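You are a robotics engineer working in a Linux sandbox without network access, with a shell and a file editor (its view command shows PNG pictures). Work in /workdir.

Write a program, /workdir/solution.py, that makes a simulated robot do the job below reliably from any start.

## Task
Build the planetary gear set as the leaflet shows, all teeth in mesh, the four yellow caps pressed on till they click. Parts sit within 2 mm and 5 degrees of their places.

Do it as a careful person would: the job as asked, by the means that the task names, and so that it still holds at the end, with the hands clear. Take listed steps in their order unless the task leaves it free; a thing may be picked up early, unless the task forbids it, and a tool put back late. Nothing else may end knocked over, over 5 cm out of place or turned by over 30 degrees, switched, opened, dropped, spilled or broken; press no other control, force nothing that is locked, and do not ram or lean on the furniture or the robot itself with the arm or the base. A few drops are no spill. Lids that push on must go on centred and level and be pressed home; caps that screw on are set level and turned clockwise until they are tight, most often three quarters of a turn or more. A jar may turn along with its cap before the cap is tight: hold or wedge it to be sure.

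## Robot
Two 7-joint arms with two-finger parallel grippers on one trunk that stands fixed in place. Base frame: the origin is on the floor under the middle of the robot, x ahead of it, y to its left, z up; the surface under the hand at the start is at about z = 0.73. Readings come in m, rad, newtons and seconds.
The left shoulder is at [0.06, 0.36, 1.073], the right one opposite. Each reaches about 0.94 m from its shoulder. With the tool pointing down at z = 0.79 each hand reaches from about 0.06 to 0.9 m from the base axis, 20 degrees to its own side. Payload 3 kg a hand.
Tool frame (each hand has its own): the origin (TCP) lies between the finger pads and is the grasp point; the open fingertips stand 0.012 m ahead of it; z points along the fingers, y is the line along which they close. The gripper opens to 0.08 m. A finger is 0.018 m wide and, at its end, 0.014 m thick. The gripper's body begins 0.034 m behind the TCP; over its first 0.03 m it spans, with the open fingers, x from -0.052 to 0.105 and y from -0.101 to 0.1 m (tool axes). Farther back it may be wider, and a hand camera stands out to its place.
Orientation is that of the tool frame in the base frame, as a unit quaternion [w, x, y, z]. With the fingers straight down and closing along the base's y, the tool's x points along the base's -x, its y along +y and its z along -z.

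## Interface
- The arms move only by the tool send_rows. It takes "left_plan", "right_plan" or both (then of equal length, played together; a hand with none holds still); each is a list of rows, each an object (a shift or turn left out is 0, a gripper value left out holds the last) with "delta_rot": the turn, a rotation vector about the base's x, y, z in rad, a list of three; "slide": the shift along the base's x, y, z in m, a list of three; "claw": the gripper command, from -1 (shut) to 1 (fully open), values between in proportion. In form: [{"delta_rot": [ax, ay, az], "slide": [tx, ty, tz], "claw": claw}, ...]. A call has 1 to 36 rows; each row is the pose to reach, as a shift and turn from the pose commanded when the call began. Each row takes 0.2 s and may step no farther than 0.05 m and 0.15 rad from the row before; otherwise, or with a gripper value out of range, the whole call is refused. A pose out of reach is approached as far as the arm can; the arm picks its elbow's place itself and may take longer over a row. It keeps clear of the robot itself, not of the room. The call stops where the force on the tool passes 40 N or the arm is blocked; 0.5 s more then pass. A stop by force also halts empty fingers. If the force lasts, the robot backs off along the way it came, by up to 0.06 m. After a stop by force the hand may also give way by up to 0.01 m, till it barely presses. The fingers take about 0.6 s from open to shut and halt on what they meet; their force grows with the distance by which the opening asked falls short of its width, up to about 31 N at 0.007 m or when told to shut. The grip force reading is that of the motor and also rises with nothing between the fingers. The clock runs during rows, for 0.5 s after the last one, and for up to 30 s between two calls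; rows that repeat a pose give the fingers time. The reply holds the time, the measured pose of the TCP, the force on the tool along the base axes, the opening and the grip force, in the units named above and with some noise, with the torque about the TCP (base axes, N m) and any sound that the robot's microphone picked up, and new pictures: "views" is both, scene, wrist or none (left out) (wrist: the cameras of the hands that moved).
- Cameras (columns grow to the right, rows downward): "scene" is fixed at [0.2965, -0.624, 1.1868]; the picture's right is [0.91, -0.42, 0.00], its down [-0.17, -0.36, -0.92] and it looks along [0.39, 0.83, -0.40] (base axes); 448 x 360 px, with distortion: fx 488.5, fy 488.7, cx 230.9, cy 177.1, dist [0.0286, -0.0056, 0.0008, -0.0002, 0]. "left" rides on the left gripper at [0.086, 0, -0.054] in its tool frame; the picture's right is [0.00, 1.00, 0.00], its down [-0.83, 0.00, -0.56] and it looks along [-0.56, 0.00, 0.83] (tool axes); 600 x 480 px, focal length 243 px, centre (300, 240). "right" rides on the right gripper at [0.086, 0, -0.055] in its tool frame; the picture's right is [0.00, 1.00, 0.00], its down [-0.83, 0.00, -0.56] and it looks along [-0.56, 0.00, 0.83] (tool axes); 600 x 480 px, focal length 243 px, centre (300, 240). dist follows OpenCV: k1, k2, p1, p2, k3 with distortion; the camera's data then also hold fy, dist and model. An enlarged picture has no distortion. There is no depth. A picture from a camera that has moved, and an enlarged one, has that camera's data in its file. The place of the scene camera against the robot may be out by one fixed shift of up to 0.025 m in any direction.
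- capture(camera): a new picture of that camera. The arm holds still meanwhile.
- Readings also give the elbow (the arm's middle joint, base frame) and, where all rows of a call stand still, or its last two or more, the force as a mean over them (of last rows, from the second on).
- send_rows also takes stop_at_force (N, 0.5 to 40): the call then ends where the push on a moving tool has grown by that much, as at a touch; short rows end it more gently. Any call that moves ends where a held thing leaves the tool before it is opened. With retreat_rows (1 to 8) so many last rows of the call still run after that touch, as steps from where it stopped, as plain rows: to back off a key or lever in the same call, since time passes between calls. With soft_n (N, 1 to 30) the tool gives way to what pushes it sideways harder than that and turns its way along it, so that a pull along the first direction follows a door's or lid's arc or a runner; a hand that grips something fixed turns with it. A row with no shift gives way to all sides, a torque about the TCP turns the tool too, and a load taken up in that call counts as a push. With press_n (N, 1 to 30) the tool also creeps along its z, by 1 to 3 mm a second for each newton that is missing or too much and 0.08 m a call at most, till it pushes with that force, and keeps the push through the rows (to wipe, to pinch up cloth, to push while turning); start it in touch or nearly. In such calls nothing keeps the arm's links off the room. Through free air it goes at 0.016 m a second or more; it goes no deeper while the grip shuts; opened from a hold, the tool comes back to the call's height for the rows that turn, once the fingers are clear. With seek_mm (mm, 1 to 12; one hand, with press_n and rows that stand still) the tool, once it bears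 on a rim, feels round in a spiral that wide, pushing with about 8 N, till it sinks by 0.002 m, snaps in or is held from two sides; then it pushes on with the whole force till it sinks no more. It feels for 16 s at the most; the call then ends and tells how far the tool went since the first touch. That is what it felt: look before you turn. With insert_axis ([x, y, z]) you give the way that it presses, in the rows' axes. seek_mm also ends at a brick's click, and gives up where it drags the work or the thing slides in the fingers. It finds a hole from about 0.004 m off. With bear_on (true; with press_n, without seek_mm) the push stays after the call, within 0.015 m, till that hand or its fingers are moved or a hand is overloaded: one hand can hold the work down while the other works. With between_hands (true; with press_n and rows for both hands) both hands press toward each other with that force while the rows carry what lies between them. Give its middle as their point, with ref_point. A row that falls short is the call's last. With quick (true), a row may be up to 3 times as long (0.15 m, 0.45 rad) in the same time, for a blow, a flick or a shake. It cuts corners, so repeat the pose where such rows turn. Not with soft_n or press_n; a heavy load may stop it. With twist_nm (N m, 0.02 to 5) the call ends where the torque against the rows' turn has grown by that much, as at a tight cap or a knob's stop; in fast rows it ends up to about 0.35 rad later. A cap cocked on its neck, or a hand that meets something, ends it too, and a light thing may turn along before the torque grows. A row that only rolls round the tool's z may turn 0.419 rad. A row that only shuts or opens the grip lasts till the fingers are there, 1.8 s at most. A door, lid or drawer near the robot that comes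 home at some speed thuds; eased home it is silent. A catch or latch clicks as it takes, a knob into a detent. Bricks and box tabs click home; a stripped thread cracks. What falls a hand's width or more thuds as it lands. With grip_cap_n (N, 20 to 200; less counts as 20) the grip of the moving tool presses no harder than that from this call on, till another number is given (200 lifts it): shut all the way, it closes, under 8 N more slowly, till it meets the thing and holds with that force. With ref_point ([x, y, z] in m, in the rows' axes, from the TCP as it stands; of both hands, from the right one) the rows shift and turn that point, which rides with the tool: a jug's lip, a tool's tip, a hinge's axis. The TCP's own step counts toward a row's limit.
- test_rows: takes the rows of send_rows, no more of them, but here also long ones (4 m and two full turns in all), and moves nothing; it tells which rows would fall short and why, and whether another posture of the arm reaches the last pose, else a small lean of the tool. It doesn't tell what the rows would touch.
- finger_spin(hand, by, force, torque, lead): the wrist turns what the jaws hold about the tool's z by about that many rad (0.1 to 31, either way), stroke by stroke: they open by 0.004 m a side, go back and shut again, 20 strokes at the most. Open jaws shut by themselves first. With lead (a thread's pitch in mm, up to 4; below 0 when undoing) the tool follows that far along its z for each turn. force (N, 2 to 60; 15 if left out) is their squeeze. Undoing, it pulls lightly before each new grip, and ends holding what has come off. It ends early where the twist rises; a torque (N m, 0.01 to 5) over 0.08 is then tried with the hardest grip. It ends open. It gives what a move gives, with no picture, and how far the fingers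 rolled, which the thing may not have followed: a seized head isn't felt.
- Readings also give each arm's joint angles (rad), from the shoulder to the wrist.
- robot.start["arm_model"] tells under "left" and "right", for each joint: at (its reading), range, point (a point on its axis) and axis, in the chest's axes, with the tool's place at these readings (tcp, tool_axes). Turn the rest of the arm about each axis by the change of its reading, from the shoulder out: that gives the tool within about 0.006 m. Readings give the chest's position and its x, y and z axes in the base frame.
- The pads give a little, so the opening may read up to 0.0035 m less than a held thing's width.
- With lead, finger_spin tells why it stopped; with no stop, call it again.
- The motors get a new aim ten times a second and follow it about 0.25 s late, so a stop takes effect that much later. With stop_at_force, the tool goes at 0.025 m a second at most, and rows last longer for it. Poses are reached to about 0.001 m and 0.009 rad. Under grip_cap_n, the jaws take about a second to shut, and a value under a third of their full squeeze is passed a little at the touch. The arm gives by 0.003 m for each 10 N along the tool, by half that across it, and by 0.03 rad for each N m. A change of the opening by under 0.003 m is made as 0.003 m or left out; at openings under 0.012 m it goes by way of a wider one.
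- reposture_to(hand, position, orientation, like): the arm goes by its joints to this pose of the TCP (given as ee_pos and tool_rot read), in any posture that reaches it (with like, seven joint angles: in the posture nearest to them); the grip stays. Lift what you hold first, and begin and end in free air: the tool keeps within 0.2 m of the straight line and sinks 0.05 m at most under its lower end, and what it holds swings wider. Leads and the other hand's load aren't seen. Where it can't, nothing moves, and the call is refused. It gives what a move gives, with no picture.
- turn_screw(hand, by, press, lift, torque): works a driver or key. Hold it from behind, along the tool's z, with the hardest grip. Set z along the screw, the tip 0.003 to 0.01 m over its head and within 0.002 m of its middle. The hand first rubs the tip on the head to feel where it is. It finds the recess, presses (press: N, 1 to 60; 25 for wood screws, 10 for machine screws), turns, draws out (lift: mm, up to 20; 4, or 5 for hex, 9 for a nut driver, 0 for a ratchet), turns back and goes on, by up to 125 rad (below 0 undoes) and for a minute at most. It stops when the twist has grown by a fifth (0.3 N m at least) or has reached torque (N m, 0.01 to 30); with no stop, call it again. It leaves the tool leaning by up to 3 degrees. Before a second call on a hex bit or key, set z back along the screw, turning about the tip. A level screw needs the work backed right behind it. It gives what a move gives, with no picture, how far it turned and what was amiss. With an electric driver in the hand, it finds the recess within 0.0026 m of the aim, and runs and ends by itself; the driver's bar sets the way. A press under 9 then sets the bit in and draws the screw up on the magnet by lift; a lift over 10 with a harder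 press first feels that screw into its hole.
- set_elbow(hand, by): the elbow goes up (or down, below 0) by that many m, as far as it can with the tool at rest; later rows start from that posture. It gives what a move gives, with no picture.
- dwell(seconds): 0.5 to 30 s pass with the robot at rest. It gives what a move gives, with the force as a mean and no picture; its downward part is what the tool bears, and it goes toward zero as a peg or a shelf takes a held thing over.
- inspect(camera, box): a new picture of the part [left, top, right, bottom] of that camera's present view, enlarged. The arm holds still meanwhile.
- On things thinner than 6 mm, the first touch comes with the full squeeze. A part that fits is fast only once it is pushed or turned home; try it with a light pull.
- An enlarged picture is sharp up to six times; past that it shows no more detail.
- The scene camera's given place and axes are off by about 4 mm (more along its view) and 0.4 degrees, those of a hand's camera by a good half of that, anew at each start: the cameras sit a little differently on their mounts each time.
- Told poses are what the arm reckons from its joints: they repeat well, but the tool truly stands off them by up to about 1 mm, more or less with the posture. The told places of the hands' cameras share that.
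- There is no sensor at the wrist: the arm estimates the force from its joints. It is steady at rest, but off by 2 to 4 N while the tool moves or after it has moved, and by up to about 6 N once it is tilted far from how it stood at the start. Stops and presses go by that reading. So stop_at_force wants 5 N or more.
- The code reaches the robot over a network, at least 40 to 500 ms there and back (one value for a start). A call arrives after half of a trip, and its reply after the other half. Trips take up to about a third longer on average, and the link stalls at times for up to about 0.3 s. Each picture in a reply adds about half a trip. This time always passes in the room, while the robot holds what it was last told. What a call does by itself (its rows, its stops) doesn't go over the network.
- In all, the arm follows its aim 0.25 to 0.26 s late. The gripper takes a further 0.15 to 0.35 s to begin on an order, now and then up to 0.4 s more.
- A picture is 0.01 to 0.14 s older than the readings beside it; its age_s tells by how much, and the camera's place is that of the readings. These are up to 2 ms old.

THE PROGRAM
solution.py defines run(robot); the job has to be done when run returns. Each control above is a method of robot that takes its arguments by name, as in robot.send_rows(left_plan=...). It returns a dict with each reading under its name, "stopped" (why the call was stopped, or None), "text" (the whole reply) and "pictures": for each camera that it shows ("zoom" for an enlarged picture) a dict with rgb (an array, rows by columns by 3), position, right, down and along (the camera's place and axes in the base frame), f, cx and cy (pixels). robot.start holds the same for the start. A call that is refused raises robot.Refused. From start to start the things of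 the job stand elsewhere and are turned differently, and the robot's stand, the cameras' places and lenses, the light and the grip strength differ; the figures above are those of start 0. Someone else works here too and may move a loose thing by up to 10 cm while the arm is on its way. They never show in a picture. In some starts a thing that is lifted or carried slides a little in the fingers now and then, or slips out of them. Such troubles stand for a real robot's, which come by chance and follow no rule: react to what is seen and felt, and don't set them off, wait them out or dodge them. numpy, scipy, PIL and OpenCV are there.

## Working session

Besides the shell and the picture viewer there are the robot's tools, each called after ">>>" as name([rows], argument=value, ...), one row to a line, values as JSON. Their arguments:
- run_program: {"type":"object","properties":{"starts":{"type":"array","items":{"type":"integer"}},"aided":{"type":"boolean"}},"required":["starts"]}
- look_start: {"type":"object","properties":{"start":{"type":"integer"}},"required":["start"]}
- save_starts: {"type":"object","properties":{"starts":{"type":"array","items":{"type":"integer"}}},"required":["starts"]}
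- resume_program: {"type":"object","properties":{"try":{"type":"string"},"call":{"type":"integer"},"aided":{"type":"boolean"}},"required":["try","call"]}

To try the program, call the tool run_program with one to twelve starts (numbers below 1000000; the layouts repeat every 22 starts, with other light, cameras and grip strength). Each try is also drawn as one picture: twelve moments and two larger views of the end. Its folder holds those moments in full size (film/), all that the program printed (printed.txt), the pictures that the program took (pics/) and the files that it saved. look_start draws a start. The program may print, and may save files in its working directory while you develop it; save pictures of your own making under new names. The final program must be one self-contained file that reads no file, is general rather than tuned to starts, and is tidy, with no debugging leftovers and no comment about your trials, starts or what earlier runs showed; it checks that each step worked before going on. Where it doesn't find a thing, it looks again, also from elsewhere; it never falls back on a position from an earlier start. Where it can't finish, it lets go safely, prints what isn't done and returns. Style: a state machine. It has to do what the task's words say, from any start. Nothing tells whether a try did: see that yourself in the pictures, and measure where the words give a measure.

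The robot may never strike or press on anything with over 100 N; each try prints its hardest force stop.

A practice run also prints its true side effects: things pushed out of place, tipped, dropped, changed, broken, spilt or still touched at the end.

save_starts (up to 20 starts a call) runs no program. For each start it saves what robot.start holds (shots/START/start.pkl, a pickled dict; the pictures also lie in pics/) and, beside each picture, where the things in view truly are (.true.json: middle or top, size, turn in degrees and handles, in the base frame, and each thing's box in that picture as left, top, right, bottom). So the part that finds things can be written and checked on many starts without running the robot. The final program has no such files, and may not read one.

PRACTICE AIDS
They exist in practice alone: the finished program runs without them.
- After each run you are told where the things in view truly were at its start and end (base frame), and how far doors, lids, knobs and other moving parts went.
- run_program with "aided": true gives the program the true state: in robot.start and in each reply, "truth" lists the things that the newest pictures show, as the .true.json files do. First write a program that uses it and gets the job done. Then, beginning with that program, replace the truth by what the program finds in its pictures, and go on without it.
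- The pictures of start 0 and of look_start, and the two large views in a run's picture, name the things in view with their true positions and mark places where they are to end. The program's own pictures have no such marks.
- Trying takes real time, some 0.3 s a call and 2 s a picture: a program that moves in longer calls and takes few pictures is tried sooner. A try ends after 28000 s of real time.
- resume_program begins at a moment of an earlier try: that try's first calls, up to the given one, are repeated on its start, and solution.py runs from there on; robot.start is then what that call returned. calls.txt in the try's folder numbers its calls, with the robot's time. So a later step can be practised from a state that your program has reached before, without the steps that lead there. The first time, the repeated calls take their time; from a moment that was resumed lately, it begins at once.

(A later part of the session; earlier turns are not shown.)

```bash
cd /workdir; sed -n 555,720p runs/036_start92/log.txt | cut -c1-260
```

```text
   above seat 1.1
 #404 l t658 p [724.7  80.9 798.2] e [-0.   0.4 -1.1] 0.5 F [0.2, -1.0, 0.6] gap 38.2/0N el 62/303 j 0.1,0.9,0.4   
 #405 l t660 p [724.6  80.5 853.8] e [-0.1 -0.4  0.6] 0.0 F [1.0, -1.0, -0.4] gap 38.2/0N el 60/307 j 0.1,0.8,0.4   
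== check carrier plate None call 405 t 660.2 rt 979
   v113 carrier q 0.55 n 674 at [724.2  79.5 769.8] tilt 0.0 carrier moved [0.01 0.15 0.2 ] 0.24
   v113 carrier plate q 0.60 n 174 at [724.3  79.6 788. ] tilt 0.2 seat off [0.11 0.1  0.66] height 0.64
PRINT The carrier plate is in place.
== choose carrier plate None call 406 t 660.2 rt 980
 #407 l t666 p [ 379.4  360.  1029.6] e [-0.6  0.  -0.4] 0.6 F [1.5, -0.6, 1.4] gap 38.2/0N el -69/291 j -0.3,-0.7,0.3   
   elbow raised, now 21
 #410 r t672 p [ 791.4 -248.8  786.1] e [ 0.4 -0.4  1. ] 0.3 F [0.9, -0.5, 0.6] gap 39.8/0N el -4/-311 j 0.2,0.9,-0.0   
   plan right cost 2.2 direct True tilt 0 pitch 5 held [-2.5   0.   16.68] lean 5 roll 0 twist -0 gap 22.0
== take cap 2 call 410 t 672.0 rt 992
 #411 r t673 p [ 791.  -248.9  785.7] e [-0.4 -0.1 -0.4] 0.1 F [0.8, -0.5, -0.2] gap 21.7/0N el -4/-311 j 0.2,0.9,-0.0   
   v114 cap q 0.78 n 98 at [ 795.  -247.5  745.4] tilt 0.5 pregrasp shift [0.16 0.23 0.19]
 #413 r t675 p [ 791.  -247.8  775.5] e [-0.2  0.3  0.2] 0.2 F [0.3, -0.9, -0.4] gap 21.7/0N el -4/-310 j 0.2,1.0,-0.0   
 #414 r t677 p [ 791.3 -248.6  755.3] e [ 0.1 -0.5 -0. ] 0.3 F [-1.1, 1.4, 1.1] gap 21.7/0N el -4/-309 j 0.2,1.0,-0.0 stop_at_force  
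 #415 r t678 p [ 791.2 -248.7  755.3] e [-0.1 -0.1  0. ] 0.0 F [-1.1, 1.4, 0.8] gap 14.3/29N el -4/-309 j 0.2,1.0,-0.0   
 #416 r t680 p [ 791.1 -248.9  774.4] e [-0.1 -0.2 -0.9] 0.0 F [0.9, -1.2, -1.5] gap 14.3/29N el -4/-310 j 0.2,1.0,-0.0   
   v115 cap q 0.61 n 87 at [ 794.9 -247.4  765.1] tilt 0.9 held moved [-0.76  0.09  0.43] 0.6
== carry cap 2 call 417 t 679.5 rt 1002
 #419 r t683 p [749.6  73.6 830.4] e [-0.6 -0.  -0.3] 0.2 F [0.0, -0.5, -1.0] gap 14.3/29N el -4/-178 j 0.6,1.3,-0.1   
== line_up cap 2 call 419 t 683.2 rt 1007
   v116 cap q 0.58 n 87 at [753.6  74.3 821.5] tilt 0.3 held moved [ 0.24 -0.02 -0.16] 0.4
   v116 carrier q 0.53 n 633 at [726.3  79.5 770.2] tilt 0.0 carrier moved [2.11 0.08 0.39] 0.13
   off [-2.13  0.46 17.84] askew 0.3 phase -93
 #421 r t685 p [751.5  73.1 812.5] e [-0.7 -0.7 -0.8] 0.2 F [-0.1, 0.6, 0.1] gap 14.3/29N el -2/-180 j 0.6,1.3,-0.1   
   v117 cap q 0.54 n 87 at [755.6  73.3 803.5] tilt 0.5 held moved [ 0.15  0.08 -0.07] 0.3
   v117 carrier q 0.49 n 588 at [726.2  79.4 770.3] tilt 0.0 carrier moved [-0.09 -0.17  0.16] -0.03
   off [-0.   -0.35 -0.33] askew 0.5 phase -93
== insert cap 2 call 422 t 685.3 rt 1012
 #423 r t687 p [751.2  73.3 805.3] e [-0.8 -0.4  1.3] 0.2 F [2.8, 3.5, 0.6] gap 14.3/29N el 1/-183 j 0.6,1.4,-0.1 stop_at_force  
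   above seat 3.3 [-0.77 -0.32  3.3 ]
 #424 r t689 p [751.4  73.4 803. ] e [-0.6 -0.3 10. ] 0.5 F [1.1, 0.8, 2.7] gap 14.3/29N el -0/-183 j 0.6,1.4,-0.1 stop_at_force  ['right hand out of reach, approached as far as the arm can: row 6 (row 6: the arm is stretched; short by 0.003 m and 0.0 rad)']
 #425 r t690 p [750.1  72.5 800. ] e [-1.3 -0.9 -3. ] 0.5 F [-0.4, 0.0, 0.1] gap 20.3/0N el 1/-183 j 0.6,1.4,-0.1   
 #426 r t693 p [750.   72.7 849.8] e [-0.1  0.2  0.3] 0.0 F [1.1, -0.6, -0.8] gap 20.3/0N el -2/-180 j 0.6,1.2,-0.1   
== check cap 2 call 426 t 692.8 rt 1029
   v118 carrier q 0.53 n 659 at [726.1  79.6 770.5] tilt 0.0 carrier moved [-0.11  0.17  0.17] -0.05
   v118 cap q 0.76 n 51 at [755.   73.6 794.4] tilt 0.2 seat off [-0.52 -0.2   1.89] height 1.37
 #429 r t697 p [750.7  63.7 845. ] e [-0.5 -0.8 -0.8] 0.4 F [0.2, 0.2, -0.6] gap 20.3/0N el 17/-216 j 0.4,1.1,0.2   
   v119 carrier q 0.55 n 596 at [726.2  79.6 770.5] tilt 0.0 carrier moved [0.09 0.05 0.01] 0.11
   v119 cap q 0.75 n 50 at [755.5  73.1 794.3] tilt 0.5 seat off [-0.18 -0.85  1.79] height 1.06
== press cap 2 call 430 t 696.8 rt 1036
 #431 r t699 p [750.9  63.8 845.4] e [-1.  -0.5 -0.2] 0.1 F [-1.1, 0.0, 0.6] gap 0.0/22N el 18/-216 j 0.4,1.1,0.2   
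== check cap 2 call 431 t 698.9 rt 1038
   v120 carrier q 0.54 n 599 at [726.2  79.7 770.5] tilt 0.0 carrier moved [ 0.01  0.1  -0.04] 0.01
   v120 cap q 0.73 n 50 at [755.5  73.1 794.3] tilt 0.7 seat off [-0.19 -0.98  1.86] height 1.02
 #434 r t703 p [744.6  72.1 845.3] e [-0.8 -1.  -0.4] 0.4 F [0.3, -0.1, -0.9] gap 0.0/22N el -5/-180 j 0.6,1.1,-0.1   
   v121 carrier q 0.51 n 611 at [726.4  79.6 770. ] tilt 0.0 carrier moved [ 0.2  -0.13 -0.48] -0.01
   v121 cap q 0.72 n 47 at [755.5  73.6 793.8] tilt 0.5 seat off [-0.45 -0.29  1.82] height 1.42
== press cap 2 call 435 t 702.8 rt 1045
 #436 r t704 p [744.5  72.4 845.7] e [-0.5 -0.2 -0.1] 0.2 F [0.5, -1.1, -1.1] gap 0.0/22N el -5/-180 j 0.6,1.1,-0.1   
== check cap 2 call 436 t 704.3 rt 1046
   v122 carrier q 0.51 n 615 at [726.3  79.6 769.9] tilt 0.0 carrier moved [-0.07  0.03 -0.06] 0.04
   v122 cap q 0.72 n 47 at [755.3  73.6 793.8] tilt 0.5 seat off [-0.5  -0.3   1.87] height 1.43
 #439 r t708 p [750.7  64.7 844.9] e [-0.7  0.1 -0.3] 0.3 F [0.9, -0.1, 1.2] gap 0.0/22N el 18/-216 j 0.4,1.1,0.2   
   v123 carrier q 0.54 n 600 at [726.1  79.5 770.3] tilt 0.0 carrier moved [-0.22 -0.06  0.39] -0.02
   v123 cap q 0.74 n 50 at [755.4  73.  794.2] tilt 0.6 seat off [-0.18 -0.93  1.85] height 1.05
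== press cap 2 call 440 t 708.1 rt 1053
 #441 r t710 p [751.   64.4 845.2] e [-0.8 -0.3  0. ] 0.1 F [-1.1, 0.4, 0.7] gap 0.0/22N el 18/-216 j 0.4,1.1,0.2   
== check cap 2 call 441 t 709.6 rt 1054
   v124 carrier q 0.54 n 602 at [726.1  79.5 770.3] tilt 0.0 carrier moved [-0.04 -0.01 -0.01] -0.00
   v124 cap q 0.73 n 50 at [755.3  72.9 794.2] tilt 0.6 seat off [-0.2  -0.98  1.9 ] height 1.05
 #444 r t713 p [743.9  73.5 845.5] e [-1.3  0.5 -0.1] 0.4 F [-0.3, 0.5, 1.6] gap 0.0/22N el -5/-180 j 0.6,1.1,-0.1   
   v125 carrier q 0.52 n 611 at [726.4  79.7 770.1] tilt 0.0 carrier moved [ 0.32  0.19 -0.22] 0.01
   v125 cap q 0.74 n 46 at [755.3  73.7 794. ] tilt 0.5 seat off [-0.58 -0.32  1.94] height 1.43
== press cap 2 call 445 t 713.3 rt 1061
 #446 r t715 p [744.   73.5 845.5] e [-0.4 -0.2  0. ] 0.2 F [-0.3, 0.7, 1.5] gap 0.0/22N el -5/-180 j 0.6,1.1,-0.1   
== check cap 2 call 446 t 714.9 rt 1062
   v126 carrier q 0.52 n 612 at [726.4  79.6 770.1] tilt 0.0 carrier moved [ 0.01 -0.08 -0.  ] -0.01
   v126 cap q 0.75 n 46 at [755.6  73.6 793.8] tilt 0.4 seat off [-0.35 -0.32  1.75] height 1.44
 #449 r t718 p [751.3  64.4 845. ] e [-0.2 -0.2 -0.4] 0.3 F [-0.6, -0.3, 0.7] gap 0.0/22N el 19/-217 j 0.4,1.1,0.2   
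   v127 carrier q 0.54 n 593 at [726.5  79.6 770.3] tilt 0.0 carrier moved [ 0.12 -0.07  0.19] -0.02
   v127 cap q 0.73 n 50 at [755.8  73.  794.1] tilt 0.7 seat off [-0.18 -0.99  1.87] height 1.03
== press cap 2 call 450 t 718.5 rt 1068
 #451 r t720 p [751.7  64.2 845.5] e [-1.1 -0.1 -0.1] 0.1 F [1.0, -1.0, 1.0] gap 0.0/22N el 19/-217 j 0.4,1.1,0.2   
== check cap 2 call 451 t 720.1 rt 1070
   v128 carrier q 0.53 n 598 at [726.4  79.5 770.3] tilt 0.0 carrier moved [-0.12 -0.05  0.04] 0.07
   v128 cap q 0.75 n 50 at [755.7  72.9 794.2] tilt 0.6 seat off [-0.19 -0.97  1.87] height 1.04
 #454 r t724 p [744.3  72.8 845.7] e [-1.3 -0.2  0.1] 0.5 F [0.5, 0.0, -0.5] gap 0.0/22N el -4/-181 j 0.6,1.1,-0.1   
   v129 carrier q 0.52 n 614 at [726.6  79.7 770. ] tilt 0.0 carrier moved [ 0.15  0.21 -0.33] -0.05
   v129 cap q 0.74 n 47 at [755.6  73.7 793.9] tilt 0.4 seat off [-0.48 -0.3   1.86] height 1.43
== press cap 2 call 455 t 723.9 rt 1076
 #456 r t725 p [744.4  72.6 845.5] e [-0.6 -0.3 -0.1] 0.1 F [0.4, -0.3, -0.6] gap 0.0/21N el -4/-181 j 0.6,1.1,-0.1   
== check cap 2 call 456 t 725.4 rt 1077
   v130 carrier q 0.52 n 611 at [726.5  79.7 770. ] tilt 0.0 carrier moved [-0.01 -0.02 -0.02] 0.02
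   v130 cap q 0.74 n 47 at [755.7  73.7 793.7] tilt 0.4 seat off [-0.33 -0.33  1.75] height 1.45
 #459 r t729 p [750.7  64.7 845.4] e [-0.9  0.   0.2] 0.5 F [-0.6, -0.9, -0.2] gap 0.0/22N el 19/-217 j 0.4,1.1,0.2   
   v131 carrier q 0.54 n 598 at [726.2  79.6 770.2] tilt 0.0 carrier moved [-0.37 -0.12  0.26] -0.05
   v131 cap q 0.74 n 50 at [755.5  73.1 794. ] tilt 0.5 seat off [-0.15 -0.84  1.79] height 1.08
== press cap 2 call 460 t 729.2 rt 1084
 #461 r t731 p [750.9  64.4 845.4] e [-0.8 -0.3 -0.1] 0.0 F [-0.3, -0.7, -0.5] gap 0.0/22N el 19/-217 j 0.4,1.1,0.2   
== check cap 2 call 461 t 730.8 rt 1085
   v132 carrier q 0.54 n 604 at [726.2  79.6 770.2] tilt 0.0 carrier moved [-0.01  0.01 -0.03] 0.04
   v132 cap q 0.75 n 50 at [755.5  73.1 794.1] tilt 0.5 seat off [-0.18 -0.92  1.87] height 1.08
 #464 r t734 p [744.4  73.  845.3] e [-0.9 -0.  -0.2] 0.3 F [0.6, 0.5, -0.2] gap 0.0/22N el -4/-181 j 0.6,1.1,-0.1   
   v133 carrier q 0.51 n 612 at [726.5  79.6 770. ] tilt 0.0 carrier moved [ 0.35 -0.05 -0.18] 0.01
   v133 cap q 0.75 n 46 at [755.7  73.5 793.7] tilt 0.4 seat off [-0.31 -0.33  1.73] height 1.45
== press cap 2 call 465 t 734.5 rt 1091
 #466 r t736 p [744.4  73.  845.3] e [-0.5  0.   0.4] 0.1 F [0.3, 1.0, 0.9] gap 0.0/22N el -4/-181 j 0.6,1.1,-0.1   
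== check cap 2 call 466 t 736.1 rt 1093
   v134 carrier q 0.52 n 612 at [726.5  79.6 769.9] tilt 0.0 carrier moved [-0.03  0.03 -0.07] 0.00
   v134 cap q 0.75 n 46 at [755.5  73.6 793.8] tilt 0.5 seat off [-0.5  -0.32  1.87] height 1.43
 #469 r t740 p [751.4  64.5 845.4] e [-0.2 -0.1  0.2] 0.2 F [1.1, 1.2, -0.9] gap 0.0/22N el 19/-217 j 0.4,1.1,0.2   
   v135 carrier q 0.54 n 603 at [726.6  79.5 770.8] tilt 0.0 carrier moved [ 0.08 -0.08  0.85] -0.02
   v135 cap q 0.74 n 50 at [755.9  73.  794.6] tilt 0.5 seat off [-0.17 -0.82  1.77] height 1.07
== press cap 2 call 470 t 739.9 rt 1099
 #471 r t742 p [751.1  64.1 845.5] e [-1.2 -0.6 -0.4] 0.2 F [1.1, 0.2, -1.3] gap 0.0/22N el 19/-217 j 0.4,1.1,0.2   
== check cap 2 call 471 t 741.5 rt 1101
   v136 carrier q 0.54 n 593 at [726.5  79.5 770.6] tilt 0.0 carrier moved [-0.09 -0.04 -0.23] 0.01
   v136 cap q 0.76 n 50 at [755.8  72.9 794.4] tilt 0.4 seat off [-0.18 -0.88  1.85] height 1.10
 #474 r t745 p [744.5  73.  845.7] e [-1.1  0.1 -0.1] 0.4 F [0.2, 1.4, -0.4] gap 0.0/22N el -4/-181 j 0.6,1.1,-0.1   
   v137 carrier q 0.53 n 612 at [726.5  79.5 770.1] tilt 0.0 carrier moved [-0.02  0.01 -0.48] -0.01
   v137 cap q 0.75 n 47 at [755.5  73.5 793.9] tilt 0.5 seat off [-0.47 -0.32  1.85] height 1.43
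== press cap 2 call 475 t 745.3 rt 1107
 #476 r t747 p [744.5  73.  845.7] e [-0.3 -0.1 -0. ] 0.2 F [0.2, 1.3, -0.4] gap 0.0/22N el -4/-181 j 0.6,1.1,-0.1   
== check cap 2 call 476 t 746.9 rt 1109
   v138 carrier q 0.52 n 612 at [726.5  79.5 770.1] tilt 0.0 carrier moved [ 0.03 -0.01  0.01] 0.00
   v138 cap q 0.76 n 47 at [755.5  73.5 793.9] tilt 0.4 seat off [-0.44 -0.31  1.84] height 1.44
 #479 r t751 p [751.   64.1 844.8] e [-0.6 -0.3 -0.6] 0.3 F [0.2, -0.4, 0.3] gap 0.0/22N el 19/-217 j 0.4,1.1,0.2   
   v139 carrier q 0.54 n 594 at [726.2  79.6 770.2] tilt 0.0 carrier moved [-0.25  0.18  0.13] -0.03
   v139 cap q 0.76 n 50 at [755.5  73.1 794.1] tilt 0.6 seat off [-0.19 -0.92  1.87] height 1.08
== press cap 2 call 480 t 750.8 rt 1115
 #481 r t752 p [750.9  64.1 845.3] e [-1.  -0.7 -0.3] 0.1 F [0.7, -1.2, -1.4] gap 0.0/22N el 19/-217 j 0.4,1.1,0.2   
== check cap 2 call 481 t 752.4 rt 1117
   v140 carrier q 0.54 n 598 at [726.1  79.6 770.3] tilt 0.0 carrier moved [-0.12 -0.07  0.08] 0.01
   v140 cap q 0.75 n 50 at [755.4  73.1 794.1] tilt 0.5 seat off [-0.19 -0.85  1.8 ] height 1.07
 #484 r t756 p [745.   71.8 845.9] e [-0.3 -1.2  0.3] 0.4 F [0.0, -0.6, -0.9] gap 0.0/22N el -4/-182 j 0.6,1.1,-0.1   
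   v141 carrier q 0.52 n 615 at [726.6  79.5 769.9] tilt 0.0 carrier moved [ 0.44 -0.09 -0.42] 0.03
   v141 cap q 0.73 n 48 at [755.6  73.5 793.7] tilt 0.5 seat off [-0.45 -0.33  1.83] height 1.42
== press cap 2 call 485 t 756.2 rt 1123
PRINT Stuck: the cap could not be put in its place
== start_afresh cap 2 call 485 t 756.2 rt 1123
 #486 r t759 p [744.2  72.6 895.9] e [-1.3  0.6  0.2] 0.1 F [1.4, -0.7, 0.6] gap 0.0/22N el -3/-186 j 0.6,1.0,-0.1   
 #487 r t764 p [ 379.9 -359.8 1028.5] e [-0.1  0.2 -1.5] 0.3 F [1.0, 1.4, 1.6] gap 0.0/22N el 63/-423 j 0.3,-0.7,-0.3   
== look_around None None call 487 t 763.5 rt 1130
 #488 l t765 p [ 380.3  360.2 1029.6] e [ 0.3  0.2 -0.4] 0.5 F [0.8, 0.4, 1.5] gap 79.6/0N el -69/291 j -0.3,-0.7,0.3   
 #489 r t766 p [ 380.3 -359.5 1031.2] e [0.3 0.5 1.2] 0.4 F [0.4, 0.5, 0.8] gap 80.0/0N el 63/-423 j 0.3,-0.7,-0.3   
 #490 l t768 p [ 379.6  360.5 1030.3] e [-0.4  0.5  0.3] 0.5 F [-1.9, 0.2, 2.1] gap 79.6/0N el -58/302 j -0.4,-0.5,0.3   
 #492 l t770 p [ 549.2  270.8 1030. ] e [-0.8  0.8  0. ] 0.3 F [-1.4, -0.3, -0.4] gap 79.6/0N el -37/320 j -0.3,-0.2,0.5   
 #494 l t772 p [ 380.5  359.3 1028.7] e [ 0.5 -0.7 -1.3] 0.7 F [-0.6, 0.1, 0.6] gap 79.6/0N el -63/297 j -0.3,-0.7,0.3   
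 #495 r t774 p [ 379.7 -360.5 1030.8] e [-0.3 -0.5  0.8] 0.3 F [-0.1, 1.3, 0.0] gap 80.0/0N el 52/-412 j 0.3,-0.5,-0.3   
 #497 r t776 p [ 549.6 -270.4 1030.5] e [-0.4 -0.4  0.5] 0.5 F [0.8, -0.6, -0.9] gap 80.0/0N el 13/-369 j 0.4,-0.2,-0.2   
 #499 r t778 p [ 379.5 -359.9 1029. ] e [-0.5  0.1 -1. ] 0.7 F [1.5, 0.0, 1.2] gap 80.0/0N el 63/-423 j 0.3,-0.7,-0.3   
 #500 l t780 p [ 380.7  359.7 1030.5] e [ 0.7 -0.3  0.5] 0.4 F [-0.2, 0.0, 0.1] gap 79.6/0N el -64/296 j -0.3,-0.7,0.3   
 #501 r t781 p [ 380.1 -359.8 1031.1] e [0.1 0.2 1.1] 0.4 F [-0.4, -0.4, 0.9] gap 80.0/0N el 63/-423 j 0.3,-0.7,-0.3   
 #503 r t787 p [743.9  42.  910.2] e [-0.  -0.1  0.6] 0.2 F [1.2, 0.0, -0.7] gap 80.0/0N el -6/-195 j 0.6,1.0,-0.1   
   v146 carrier q 0.58 n 1109 at [726.3  79.7 770. ] tilt 0.0 find carrier
 #505 r t794 p [ 380.3 -360.1 1029.5] e [ 0.3 -0.1 -0.5] 0.2 F [-0.3, 1.4, -1.2] gap 80.0/0N el 64/-424 j 0.3,-0.7,-0.3   
 #507 l t798 p [813.7 481.9 930.9] e [ 0.1 -0.5  1.5] 0.3 F [-0.5, -0.5, 0.0] gap 79.6/0N el 25/431 j -0.3,0.9,0.2   
 #510 l t801 p [628.  482.3 927.1] e [-0.3 -0.1 -0.4] 0.4 F [0.5, 0.3, 1.0] gap 79.6/0N el 25/421 j -0.4,0.4,0.2   
 #513 l t804 p [628.6 276.8 927.7] e [0.3 0.4 0.2] 0.3 F [0.3, 0.8, 0.3] gap 79.6/0N el 36/371 j -0.2,0.4,0.4   
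 #516 l t806 p [813.6 275.8 929.2] e [ 0.  -0.6 -0.2] 0.6 F [-1.3, -0.9, 0.0] gap 79.6/0N el 31/359 j -0.1,0.9,0.3   
 #519 l t809 p [779.1  70.3 925.7] e [ 0.1 -0.1  0.5] 0.6 F [-0.4, 0.0, 0.4] gap 79.6/0N el 39/286 j 0.2,0.8,0.3   
 #522 l t812 p [628.3  70.2 927.3] e [ 0.  -0.2 -0.2] 0.2 F [-1.7, -0.7, 0.1] gap 79.6/0N el 52/309 j 0.1,0.6,0.5   
 #524 l t816 p [ 379.9  359.8 1029.2] e [-0.1 -0.2 -0.8] 0.5 F [0.5, -1.2, 0.1] gap 79.6/0N el -40/320 j -0.2,-0.7,0.2   
 #526 r t820 p [ 627.9 -138.2  925.6] e [ 0.5 -1.7 -0.3] 0.3 F [0.7, 0.4, -0.2] gap 80.0/0N el -16/-273 j 0.5,0.4,-0.1   
 #529 r t823 p [ 812.6 -136.2  927.4] e [-0.3  0.3 -0.2] 0.3 F [0.6, -0.7, -0.6] gap 80.0/0N el -14/-259 j 0.4,1.0,-0.2   
 #532 r t825 p [ 813.  -341.9  927.4] e [ 0.1  0.6 -0.2] 0.5 F [-0.6, 0.6, 0.1] gap 80.0/0N el -22/-332 j 0.2,0.8,-0.2   
 #535 r t828 p [ 625.7 -342.1  925.7] e [-1.7  0.4 -0.2] 0.4 F [1.1, 1.4, -0.5] gap 80.0/0N el -20/-335 j 0.2,0.3,-0.2   
 #537 r t833 p [ 380.  -360.5 1029. ] e [ 0.  -0.5 -1. ] 0.2 F [-0.1, 0.7, 0.3] gap 80.0/0N el 48/-408 j 0.2,-0.7,-0.2   
 #539 l t838 p [837.5 397.3 841.1] e [ 0.2 -0.4  1. ] 1.0 F [-1.1, -1.4, 0.9] gap 79.6/0N el 11/386 j -0.1,1.1,0.1   
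   examine [836.71 344.76 734.79] pilot bearing [(0.78, 32, np.float64(0.1))]
   v157 pilot bearing q 0.78 n 292 at [833.  341.4 742.9] tilt 32.5 examine hover 0.1 support 1.14
 #541 l t843 p [ 380.3  360.7 1030.5] e [0.3 0.7 0.5] 0.4 F [0.7, -1.3, 0.1] gap 79.6/0N el -49/310 j -0.2,-0.7,0.2   
 #543 r t847 p [ 840.1 -350.9  837.6] e [0.6 0.6 1.1] 0.1 F [1.1, 0.8, -0.1] gap 80.0/0N el -23/-333 j 0.1,1.1,-0.2   
```

```bash
cd /workdir; cat src/70_job.py
```

```text
# ---------------------------------------------------------------- the job

FAIR, SURE = 0.72, 0.96   # support for a part, as a share of what it gets in a plain picture


class Stuck(Exception):
    """The job cannot go on from what is known of the bench."""


def hover(part, relief):
    """How far a part seems to be over what it rests on."""
    return relief.over(part.pose(part.kind.surface[::3]), -4 * MM).min()


def resting(part, view, relief):
    """A part's distance is poorly seen: slides it along the line of sight out of, or onto, what it rests on."""
    ray, height = unit(part.middle - view.camera.p), hover(part, relief)
    play = 0.6 * MM if part.kind.height > part.kind.radius else 7 * MM
    excess = (height - np.clip(height, -0.3 * MM, play)) * (abs(height) < 7 * MM)
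    return Part(part.kind, part.pose.shifted(ray * excess / max(-ray[2], 0.4)))


def sight(view, kinds, point, slack, bench, doubtful):
    """The unknown part near the point that a view shows best, and the support for it."""
    relief = bench.relief(clutter=False)
    hidden, found = hidden_by(relief), [(None, 0.0)]
    for kind in kinds:
        taken = [part.middle for part in bench.parts() if part.kind is kind]
        stand = THRUST_STAND if kind is THRUST else 0

        def possible(pose):
            part = Part(kind, pose)
            return (-4 * MM < hover(part, relief) < 25 * MM
                    and all(np.linalg.norm(part.middle - other) > 6 * MM for other in taken))

        low, high = relief.floors(point, slack + kind.size / 2) + [0, stand]
        count = 1 + int((high - low) * kind.radius / (0.17 * MM))
        fits = [search_part(view, kind, [*point[:2], z + kind.height / 2], slack, hidden, taken, possible)
                for z in low + (np.arange(count) + 0.5) / count * (high - low)]
        fits += [refine_around(view, kind, part.pose, hidden) for part in doubtful if part.kind is kind]
        log('   examine', point * 1e3, kind.name, [(round(quality(m), 2), round(deg(p.tilt)), round(1e3 * hover(Part(kind, p), relief), 1)) for p, m in fits])  #dev
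        for pose, matches in fits:
            part, support = resting(Part(kind, pose), view, relief), quality(matches) / kind.clarity
            part.matches = matches  #dev
            if possible(pose) and (support > SURE or hover(part, relief) < 5 * MM + stand):
                found.append((part, support))
    return max(found, key=lambda sighting: sighting[1])


def fit_in_fingers(view, kind, expected):
    """The pose of a held part, which may have slid or swung between the pads, and its matches."""
    hidden, closing = hidden_by(), view.tool.R[:, 1]

    def pinched(pose):
        shift = kind.middle(pose) - kind.middle(expected)
        return (np.linalg.norm(shift) < 10 * MM and abs(shift @ closing) < 4 * MM
                and abs(abs(pose.axis @ closing) - abs(expected.axis @ closing)) < 0.25)

    def drawn_from(pose):
        pose, matches = refine([view], kind, pose, 1.5 * MM, hidden)
        if kind.period and kind is not PLATE:
            return refine([view], kind, best_phase([view], kind, pose, hidden), 0.5 * MM, hidden)
        return pose, matches

    def better(fit, other):
        clearly = quality(other[1]) > quality(fit[1]) + 0.04 and evidence(other[1]) > evidence(fit[1])
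        return other if clearly and pinched(other[0]) else fit

    fit = functools.reduce(better, [drawn_from(expected.shifted(-UP * slide * MM)) for slide in (0, 3, 6)])
    if quality(fit[1]) < FAIR * kind.clarity:
        fit = better(fit, search_part(view, kind, kind.middle(expected), 10 * MM, hidden, possible=pinched))
    pose, matches = fit
    return kind.end_for_end(pose) if kind.two_sided and pose.axis @ expected.axis < 0 else pose, matches


class Job:
    """A state machine: each state is a method that returns the next one."""

    TRIES_PER_SEAT, FRESH_STARTS = 12, 3

    def __init__(self, robot):
        self.arms = {side: Arm(robot, side) for side in SHOULDERS}
        self.arm = self.arms['left']   # the one at work; the other one rests
        self.bench = Bench()
        self.kind = self.pin = None    # the seat that is being filled
        self.part = self.grasp = None  # the part for it, and how it is taken
        self.held = None               # its pose in the tool's frame while it is held
        self.seating = None            # how it is to be put on its seat
        self.last_seen = None
        self.earlier = []              # the grasps that were made for this seat
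        self.tries = self.fresh_starts = 0
        self.doubts = 0                # how often the part has not looked as expected, just before the grasp

    def run(self, state):
        while state:
            log_state(self, state)  #dev
            try:
                state = state()
            except Trouble as trouble:
                print('Trouble:', trouble)
                state = self.recover
            except Stuck as reason:
                print('Stuck:', reason)
                state = self.start_afresh

    def count_try(self):
        self.tries += 1
        if self.tries > self.TRIES_PER_SEAT:
            raise Stuck('the %s could not be put in its place' % self.kind.name)

    # ---- moving and looking

    def use(self, side):
        if self.arm.side != side:
            self.go_to_rest()
            self.arm = self.arms[side]

    def go_to_rest(self):
        if np.linalg.norm(self.arm.pose.p - self.arm.rest.p) > 0.01:
            self.arm.follow(self.arm.route(self.arm.rest, self.bench.relief()) or [self.arm.rest])

    def go_to_first(self, options, relief, ahead=lambda option: [option.tool]):
        """Of some options, goes to the first pose of the first one whose poses the arm can all reach."""
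        refused = []
        for option in options:
            if any(option.resembles(other) for other in refused):
                continue
            self.use(option.side)
            first, *rest = ahead(option)
            route = self.arm.route(first, relief)
            if route and self.arm.can_follow(route + rest):
                self.arm.follow(route)
                return option
            refused.append(option)
            if len(refused) > 15:
                break
        return None

    def go_and_face(self, point, distance, side=None, **wishes):
        """Takes a camera to where it sees the point well. Tells whether there is such a place."""
        relief = self.bench.relief()
        options = []
        for arm in [self.arms[side]] if side else self.arms.values():
            options += view_options(arm, point, distance, relief, **wishes)[:60]
        options.sort(key=lambda option: option.cost + 0.5 * (option.side != self.arm.side))
        return self.go_to_first(options, relief) is not None

    def wide_views(self, points):
        return [self.arm.look_wide() for point in points
                if self.go_and_face(point, 0.27, yaws=rad([-30, 0, 30]), pitches=(-10, 0, 10, 20), angles=(20,))]

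    def tiles(self, rows):
        """Points on the table whose wide views cover these rows of it, from left to right."""
        columns = span(*self.bench.sides(0.2), 0.23)[::-1]
        return [np.array([x, y, TABLE]) for k, y in enumerate(columns) for x in rows[::1 if k % 2 else -1]]

    def examine(self, point, kinds, slack=16 * MM):
        """The unknown part of one of these kinds near the point, or None. If in doubt, two views have to agree."""
        size, eyes, doubtful, wishes = max(kind.size for kind in kinds), [], [], {}
        low, high = self.bench.relief(clutter=False).floors(point, slack + size / 2)
        aim = np.array([*point[:2], (low + high + kinds[0].height) / 2])
        for _ in range(3):
            side = self.arm.side if eyes else None
            face = functools.partial(self.go_and_face, aim, 0.15 + size / 2, side, avoid=eyes)
            if not (wishes and face(**wishes) or face()):
                break
            view = self.arm.look(aim, size + slack + 3 * MM + (high - low) / 4)
            eyes.append(view.camera.p)
            part, support = sight(view, kinds, point, slack + size / 16, self.bench, doubtful)
            if part: log_fit(view, part.kind, part.pose, part.matches, 'examine hover %.1f support %.2f' % (hover(part, self.bench.relief(clutter=False)) * 1e3, support))  #dev
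            if support > SURE or support > FAIR and any(part.agrees_with(other, 4.5 * MM) for other in doubtful):
                return part
            if support > FAIR:
                doubtful.append(part)
                along = np.arctan2(part.pose.axis[1], part.pose.axis[0]) + rad([0, 180])
                wishes = dict(yaws=along, pitches=(0, 15), angles=(38,)) if np.sin(part.pose.tilt) > 0.7 else {}
            elif support < 0.5 or len(eyes) > 1:
                break
        return None

    def take_stock(self, views):
        """Looks closely at every spot in the views that may be a part that is still missing."""
        bench, tried = self.bench, []
        for kind in bench.missing():
            for point in bench.spots(views, kind)[:kind.count + 8]:
                alike = [other for other in bench.missing() if other.colour == kind.colour
                         and other.size < 2 * kind.size and kind.size < 2 * other.size]
                taken = [part.middle for part in bench.loose if part.kind is not RING] + tried
                if kind in alike and all(np.linalg.norm((point - other)[:2]) > 13 * MM for other in taken):
                    bench.add_loose(self.examine(point, alike))
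                    tried.append(point)
            if kind.colour != 'grey' or kind is RING:
                tried = []

    def look_over(self, points):
        views = self.wide_views(points)
        if views:
            self.take_stock(views)
            self.bench.map_clutter(views)

    def look_on_carrier(self):
        """Looks for a grey part that has dropped onto the grey carrier, where its colour does not give it away."""
        bench, kind, carrier = self.bench, self.kind, self.bench.carrier
        if kind.colour != 'grey' or not self.earlier or np.linalg.norm(self.last_seen - carrier.middle) > 0.2:
            return
        between_pins = [carrier.middle + 30 * MM * heading(carrier.pose.yaw + (k + 0.5) * np.pi / 2) for k in range(4)]
        points, slack = ([carrier.middle], 45 * MM) if kind is RING else (between_pins, 30 * MM)
        for point in points:
            if kind in bench.missing():
                bench.add_loose(self.examine(point, [kind], slack))

    def find_carrier(self, views):
        """Finds the carrier in wide views and fits it, with what is on it, in a close one. Tells whether it did."""
        carrier, whole = self.bench.carrier, assembly(self.bench.seats)
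        former = carrier.pose
        for guess in carrier_guesses(views):
            pose = carrier.pose = Pose(guess.p, turn(UP * (former.yaw + wrap(guess.yaw - former.yaw, np.pi / 2))))
            if self.go_and_face(carrier.middle, 0.2, self.arm.side):
                view = self.arm.look(carrier.middle, 0.1)
                fits = []
                for angle in rad([0, 90, -90]):
                    rough, _ = refine([view], whole, pose.turned(UP * angle, pose.p), 7 * MM, hidden_by(), level=True)
                    fits.append(refine_around(view, whole, rough, hidden_by(), level=True))
                carrier.pose, matches = max(fits, key=lambda fit: evidence(fit[1]))
                log_fit(view, CARRIER, carrier.pose, matches, 'find carrier')  #dev
                if quality(matches) > 0.35:
                    return True
        carrier.pose = former
        return False

    def calibrate(self):
        """Finds the true place of the working hand's camera from views of the carrier."""
        arm, carrier = self.arm, self.bench.carrier
        ahead = 0.6 * bearing_of(arm.side, carrier.pose.p)
        views = []
        for round_of_views in (((-52, 0), (0, -15), (52, 0)), ((25, 15), (-25, 15))):
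            for yaw, pitch in round_of_views:
                yaws = ahead + rad([yaw - 10, yaw, yaw + 10])
                if self.go_and_face(carrier.middle, 0.17, arm.side, yaws=yaws, pitches=(pitch, pitch + 10)):
                    views.append(arm.look(carrier.middle, 0.075))
            if len(views) > 1:
                start = Pose([*carrier.pose.p[:2], TABLE], carrier.pose.R)
                pose, correction, support = fit_carrier_and_mount(views, start, Pose())
                log('   calibrated', arm.side, pose.p * 1e3, deg(pose.yaw), correction.p * 1e3, deg(rotvec(correction.R)), support)  #dev
                if support > 0.45:
                    carrier.pose, arm.correction = pose, correction
                    return
        raise Stuck('the %s camera could not be calibrated' % arm.side)

    def fit_held(self, view):
        """Updates the held part's pose in the hand from a picture. Tells whether it was seen there."""
        expected = self.arm.pose @ self.held
        pose, matches = fit_in_fingers(view, self.kind, expected)
        log_fit(view, self.kind, pose, matches, 'held moved %s %.1f' % (expected.local(pose.p) * 1e3, deg(np.arccos(min(1, pose.axis @ expected.axis)))))  #dev
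        as_expected = Part(self.kind, pose).agrees_with(Part(self.kind, expected), 1.5 * MM)
        if quality(matches) < (0.25 if as_expected else 0.35):
            return False
        self.hold_at(self.arm.pose.inv() @ pose)
        return True

    def hold_at(self, held):
        self.held = held
        self.arm.load = None if held is None else held(self.kind.outline[::1 + len(self.kind.outline) // 80])

    def check_grip(self):
        if self.grasp.hold.is_empty(self.arm.gap):
            raise Trouble('the %s has left the fingers' % self.kind.name)

    def let_go(self, gap):
        arm, hold = self.arm, self.grasp.hold
        self.last_seen = self.kind.middle(arm.pose @ self.held)
        arm.set_gap(hold.loosened(arm.gap, gap))
        if arm.squeeze > 6:   # a wider piece of the part has got between the pads
            arm.set_gap(hold.loosened(arm.gap, arm.gap))
        self.hold_at(None)

    def height_over_seat(self, view, kind, pin):
        """How far above its seat the picture shows the part; None if it is not on its pin."""
        seat = self.bench.seat(kind, pin)
        hidden = hidden_by(self.bench.relief(self.bench.carrier, clutter=False), self.bench.carrier)
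        fits = []
        for height in span(0, kind.entry - kind.seat, 2.5 * MM):
            pose = seat.shifted(UP * height)
            if kind.period and kind is not PLATE:
                pose = best_phase([view], kind, pose, hidden)
            fits.append(refine([view], kind, pose, 1.2 * MM, hidden, every=2))
        pose, matches = max(fits, key=lambda fit: evidence(fit[1]))
        ray = unit(kind.middle(pose) - view.camera.p)
        on_axis = pose.shifted(ray * ((seat.p - pose.p)[:2] @ ray[:2]) / (ray[:2] @ ray[:2]))
        log_fit(view, kind, pose, matches, 'seat off %s height %.2f' % ((pose.p - seat.p) * 1e3, (on_axis.p[2] - seat.p[2]) * 1e3))  #dev
< truncated lines 291-342 >
... ('right', 'left'):
            self.use(side)
            self.calibrate()
            for view in overview[self.arm]:
                view.camera = view.told @ self.arm.correction
        survey = self.wide_views(self.tiles([0.6, 0.82]))
        bench.map_fixtures(views + survey)
        self.take_stock(survey)
        bench.map_fixtures(views + survey)
        bench.map_clutter(survey)
        log_bench(bench)  #dev
        return self.choose

    def choose(self):
        """Picks the part for the next seat and a way to take it, and brings the open hand over it."""
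        bench = self.bench
        if bench.next_seat() != (self.kind, self.pin):
            (self.kind, self.pin), self.tries, self.doubts, self.earlier = bench.next_seat(), 0, 0, []
        if self.kind is None:
            return self.finish
        self.count_try()
        parts = [part for part in bench.loose if part.kind is self.kind]
        if not parts:
            return self.search
        parts.sort(key=lambda part: (part is not self.part, round(part.pose.tilt, 1)))
        seat = bench.seat(self.kind, self.pin)
        for holds, clutter in ((holds_of, True), (holds_of, False), (askew_holds_of, False)):
            for self.part in parts:
                plans = plans_for(self.part, holds(self.kind), seat, bench.relief(self.part, clutter=clutter))
                plans.sort(key=lambda plan: plan.cost + sum(plan.resembles(other) for other in self.earlier))
                self.grasp = self.go_to_first(
                    plans, bench.relief(), lambda plan: [plan.tool.shifted(30 * MM * way_in(plan.tool.R)), plan.tool])
                if self.grasp:
                    log_plan(self)  #dev
                    return self.take
        raise Stuck('no hand can take the %s' % self.kind.name)

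    def take(self):
        """Checks that the part is still there, closes the fingers on it and lifts it."""
        arm, part, kind, grasp = self.arm, self.part, self.kind, self.grasp
        arm.set_gap(grasp.gap)
        arm.clicked = False
        relief = self.bench.relief(part, clutter=False)
        view = arm.look(part.middle, kind.size + 6 * MM)
        pose, matches = refine_around(view, kind, part.pose, hidden_by(relief))
        seen = resting(Part(kind, pose), view, relief)
        shift = seen.middle - part.middle
        log_fit(view, kind, pose, matches, 'pregrasp shift %s' % (shift * 1e3))  #dev
        support, goal = quality(matches) / kind.clarity, grasp.tool
        if support > FAIR and seen.agrees_with(part, 6 * MM):
            part.pose, goal = seen.pose, goal.shifted(shift)
        elif self.doubts == 0:
            self.doubts, self.last_seen = 1, part.middle
            self.bench.loose.remove(part)
            return self.locate
        elif self.doubts == 1 and support > SURE:
            self.doubts, part.pose = 2, seen.pose
            return self.choose
        self.doubts, self.last_seen = 0, part.middle
        self.bench.loose.remove(part)
        arm.move(goal.shifted(way_in(goal.R) * 20 * MM), pace=0.01)
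        arm.move(goal, pace=3 * MM, stop_at_force=10)
        self.earlier.append(grasp)
        if np.linalg.norm(arm.pose.p - goal.p) > 3.5 * MM:
            raise Trouble('the fingers did not get to the %s' % kind.name)
        arm.set_gap(grasp.hold.GRIP)
        if not grasp.hold.reads_as(arm.gap):
            raise Trouble('the fingers did not close on the %s as planned' % kind.name)
        self.hold_at(arm.pose.inv() @ part.pose)
        arm.rise(np.clip(15 * MM - relief.over(arm.pose(arm.load), 8 * MM).min(), 20 * MM, 60 * MM))
        self.check_grip()
        if not self.fit_held(arm.look(kind.middle(arm.pose @ self.held), kind.size + 6 * MM)):
            return self.set_down
        return self.carry if grasp.direct else self.set_down

    def set_down(self):
        """Puts the held part on the bare table, as upright as the hand can, for a better grasp."""
        arm, relief = self.arm, self.bench.relief()
        gap = self.grasp.hold.opening(PARKING_PLAY)
        options = parking_options(arm.side, self.kind, self.held, gap, self.bench.free_spot(), relief)
        option = self.go_to_first(options, relief, lambda o: [o.tool.shifted(UP * (o.rise + 15 * MM)), o.tool])
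        if option is None:
            raise Stuck('there is no room to put the %s down' % self.kind.name)
        self.check_grip()
        self.fit_held(arm.look(self.kind.middle(arm.pose @ self.held), self.kind.size + 6 * MM))
        above = (arm.pose @ self.held)(self.kind.outline)[:, 2].min() - TABLE
        log('   park tilt %.0f rise %.1f above %.1f' % (deg((arm.pose @ self.held).tilt), option.rise * 1e3, above * 1e3))  #dev
        arm.move(arm.pose.shifted(-UP * (above - option.rise)), pace=2 * MM, stop_at_force=10)
        self.let_go(option.gap)
        arm.rise(0.04)
        return self.locate

    def carry(self):
        """Brings the held part over its seat."""
        arm, kind, relief = self.arm, self.kind, self.bench.relief()
        gap = self.grasp.hold.opening(SEATING_PLAY, passing=False)
        options = seating_options(arm.side, kind, self.held, gap, self.bench.seat(kind, self.pin), relief)
        lift = CARRIER.height + 5 * MM - kind.seat
        self.seating = self.go_to_first(options, relief, lambda o: [o.tool.shifted(UP * lift), o.tool])
        return self.line_up if self.seating else self.set_down

    def seated_tool(self):
        """The tool's pose when the held part is on its seat: as planned, but turned a little for teeth or holes."""
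        seat = self.bench.seat(self.kind, self.pin)
        spin = rotvec(seat.R.T @ self.seating.tool.R @ self.held.R)[2]
        if self.kind.period:
            spin -= np.clip(wrap(spin, self.kind.period), -rad(7), rad(7))
        return seat @ Pose(R=turn(UP * spin)) @ self.held.inv()

    def hovering_tool(self):
        return self.seated_tool().shifted(UP * (self.kind.entry + 4 * MM - self.kind.seat))

    def above_seat(self):
        """How far the highest point of the held part's foot is over its seat."""
        part = self.arm.pose @ self.held
        return part.p[2] + np.sin(part.tilt) * self.kind.radius - self.bench.seat(self.kind, self.pin).p[2]

    def look_at_work(self):
        """A picture of the held part and of what lies under it."""
        middle = self.kind.middle(self.arm.pose @ self.held)
        return self.arm.look(middle - UP * 15 * MM, max(self.kind.size + 10 * MM, 45 * MM))

    def line_up(self):
        """Sees part and carrier in one picture, and trims the hand till the part hangs true over its pin."""
        arm, kind = self.arm, self.kind
        for _ in range(4):
            self.check_grip()
            view = self.look_at_work()
            if not self.fit_held(view):
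                return self.set_down
            if not self.fit_carrier(view, Part(kind, arm.pose @ self.held)):
                return self.refind_carrier
            goal = self.hovering_tool()
            if goal.axis @ self.seating.tool.axis < np.cos(rad(8)):
                self.count_try()
                return self.carry
            off, askew = arm.pose(self.held.p) - goal(self.held.p), np.linalg.norm(rotvec(goal.R @ arm.pose.R.T))
            log('   off', off * 1e3, 'askew %.1f' % deg(askew), 'phase %.0f' % (360 * wrap((goal @ self.held).yaw - self.bench.seat(kind, self.pin).yaw, kind.period or 1) / (kind.period or 1)))  #dev
            if np.linalg.norm(off[:2]) < 0.6 * MM and abs(off[2]) < 2 * MM and askew < rad(1.2):
                break
            arm.move(Pose([*goal.p[:2], max(goal.p[2], arm.pose.p[2] - MM)], goal.R), goal, pace=6 * MM)
        return self.insert

    def insert(self):
        """Lowers the part onto its seat. It lets go once the part is there, or well on its pin to slide home."""
        arm, kind, rise = self.arm, self.kind, self.seating.rise
        seated, hovering = self.seated_tool(), self.hovering_tool()
        height = {CAP: 2 * MM, RING: rise - 2 * MM}.get(kind, rise)
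        arm.move(seated.shifted(UP * height), pace=2.5 * MM, stop_at_force=10)
        self.bench.mesh /= 10
        self.check_grip()
        log('   above seat %.1f' % (self.above_seat() * 1e3), ((arm.pose @ self.held).p - self.bench.seat(kind, self.pin).p) * 1e3)  #dev
        if kind in (PLANET, RING) and rise + 2.5 * MM < self.above_seat() < 20 * MM:
            turns = [arm.pose.turned(UP * kind.period * share, seated(self.held.p)) for share in (0.25, -0.25, 0)]
            arm.move(*turns, pace=3 * MM, press_n=6, insert_axis=[0, 0, -1])
            log('   above seat %.1f' % (self.above_seat() * 1e3))  #dev
        if kind in (RING, PLATE):
            self.fit_held(self.look_at_work())
            log('   above seat %.1f' % (self.above_seat() * 1e3))  #dev
        if self.above_seat() > (rise + 5 * MM if kind in (PLANET, RING, PLATE) else kind.entry - kind.seat - 2 * MM):
            arm.move(Pose([*arm.pose.p[:2], hovering.p[2]], arm.pose.R), pace=4 * MM)
            self.count_try()
            return self.line_up if self.tries % 4 else self.set_down
        if kind is CAP:
            arm.move(seated.shifted(-UP * 9 * MM), pace=MM, stop_at_force=26)
        self.let_go(self.seating.gap)
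        clear = arm.pose.shifted(UP * (CARRIER.height + 25 * MM - kind.seat))
        arm.move(arm.pose.shifted(UP * 8 * MM), clear, pace=8 * MM)
        return self.check

    def check(self):
        """Looks whether the part sits on its seat."""
        arm, kind, bench = self.arm, self.kind, self.bench
        eyes = []
        for look in range(2):
            seat = bench.seat(kind, self.pin)
            aim = kind.middle(seat)
            if look and not self.go_and_face(aim, 0.14, arm.side, pitches=(0, 10, 20), angles=(38,), avoid=eyes):
                break
            view = arm.look(aim, max(kind.size + 10 * MM, 45 * MM))
            eyes.append(view.camera.p)
            self.fit_carrier(view, Part(kind, seat))
            height = self.height_over_seat(view, kind, self.pin)
            if height is not None and (height < 2 * MM and arm.clicked if kind is CAP else height < 1.2 * MM):
                bench.seats.append((kind, self.pin))
                print('The %s is in place.' % kind.name)
                return self.choose
        if height is not None and kind is CAP:
            return self.press
        self.last_seen = aim + UP * (height or 0)
        return self.locate

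    def press(self):
        """Presses the cap home with the shut fingertips."""
        arm, bench = self.arm, self.bench
        self.count_try()
        held = Pose([0, 0, 12 * MM + CAP.height], DOWN)
        relief = bench.relief()
        options = seating_options(arm.side, CAP, held, 0, bench.seat(CAP, self.pin), relief)
        arm.set_gap(0)
        option = self.go_to_first(options, relief, lambda o: [o.tool.shifted(UP * 12 * MM), o.tool])
        if option:
            arm.move(option.tool.shifted(UP * 4 * MM), pace=2 * MM, stop_at_force=10)
            arm.move(*[arm.pose] * 20, press_n=24)
            arm.clicked |= arm.pose.p[2] < option.tool.p[2] + 0.3 * MM
            arm.rise(0.05)
        return self.check

    def locate(self):
        """Finds out how the part lies, where it was last seen."""
        self.part = self.examine(self.last_seen, [self.kind], 22 * MM)
        self.bench.add_loose(self.part)
        return self.choose if self.part else self.search

    def search(self):
        """Looks for a missing part: round where it was last seen, on the carrier, then all over the table."""
        self.doubts = 0
        near = [] if self.last_seen is None else [np.array([*self.last_seen[:2], TABLE])]
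        for look in (lambda: self.look_over(near), self.look_on_carrier,
                     lambda: self.look_over(self.tiles([0.6, 0.82])),
                     lambda: self.look_over(self.tiles([0.42, 0.7, 0.9]))):
            if self.kind in self.bench.missing():
                look()
        if not any(part.kind is self.kind for part in self.bench.loose):
            raise Stuck('a %s is missing' % self.kind.name)
        return self.choose

    def refind_carrier(self):
        """Looks for a carrier that has been moved: where it was, then farther and farther round that."""
        self.count_try()
        self.arm.rise(0.04)
        former = self.bench.carrier.pose.p
        for shift in ([0, 0, 0], [-0.06, 0.08, 0], [-0.06, -0.08, 0], [0.08, 0, 0]):
            if self.go_and_face(former + shift, 0.3, self.arm.side) and self.find_carrier([self.arm.look_wide()]):
                return self.carry
        raise Stuck('the carrier was not found')

    def recover(self):
        """Gets the hand clear after trouble, and goes on from what is then found."""
        arm, kind = self.arm, self.kind
        if kind is None:
            return self.start_afresh
        self.count_try()
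        if self.held is not None and not self.grasp.hold.is_empty(arm.gap):
            arm.rise(0.03)
            return self.set_down
        if self.held is not None:
            fallen = kind.middle(arm.pose @ self.held)
            self.last_seen = np.array([*fallen[:2], self.bench.ground[cell_of(fallen)] + kind.height / 2])
            self.hold_at(None)
            if np.linalg.norm((fallen - self.bench.seat(kind, self.pin).p)[:2]) < 6 * MM:
                arm.rise(0.04)
                return self.check
        elif self.grasp:
            arm.set_gap(self.grasp.hold.loosened(arm.gap, self.grasp.gap))
        arm.rise(0.04, way_in(arm.pose.R))
        return self.locate if kind in self.bench.missing() and self.last_seen is not None else self.choose

    def start_afresh(self):
        """Empties the hand and takes it away; then forgets the loose parts, to look the whole bench over again."""
        arm = self.arm
        with contextlib.suppress(Stuck, Trouble):
            if self.held is not None:
                self.set_down()
        with contextlib.suppress(Trouble):
            if self.held is not None:
                arm.move(arm.pose.shifted(-UP * 0.3), pace=4 * MM, stop_at_force=10)
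                self.let_go(self.grasp.hold.opening(PARKING_PLAY))
            arm.rise(0.05)
            self.go_to_rest()
        self.kind, self.pin, self.bench.loose = None, None, []
        self.fresh_starts += 1
        return self.look_around if self.held is None and self.fresh_starts <= self.FRESH_STARTS else self.report

    def finish(self):
        self.go_to_rest()
        return self.report

    def report(self):
        seated = [kind for kind, _ in self.bench.seats]
        undone = ['%d x %s' % (kind.count - seated.count(kind), kind.name)
                  for kind in LEAFLET_ORDER if seated.count(kind) < kind.count]
        print('Not finished. Not in place: %s.' % ', '.join(undone) if undone else 'The gear set is built.')
```

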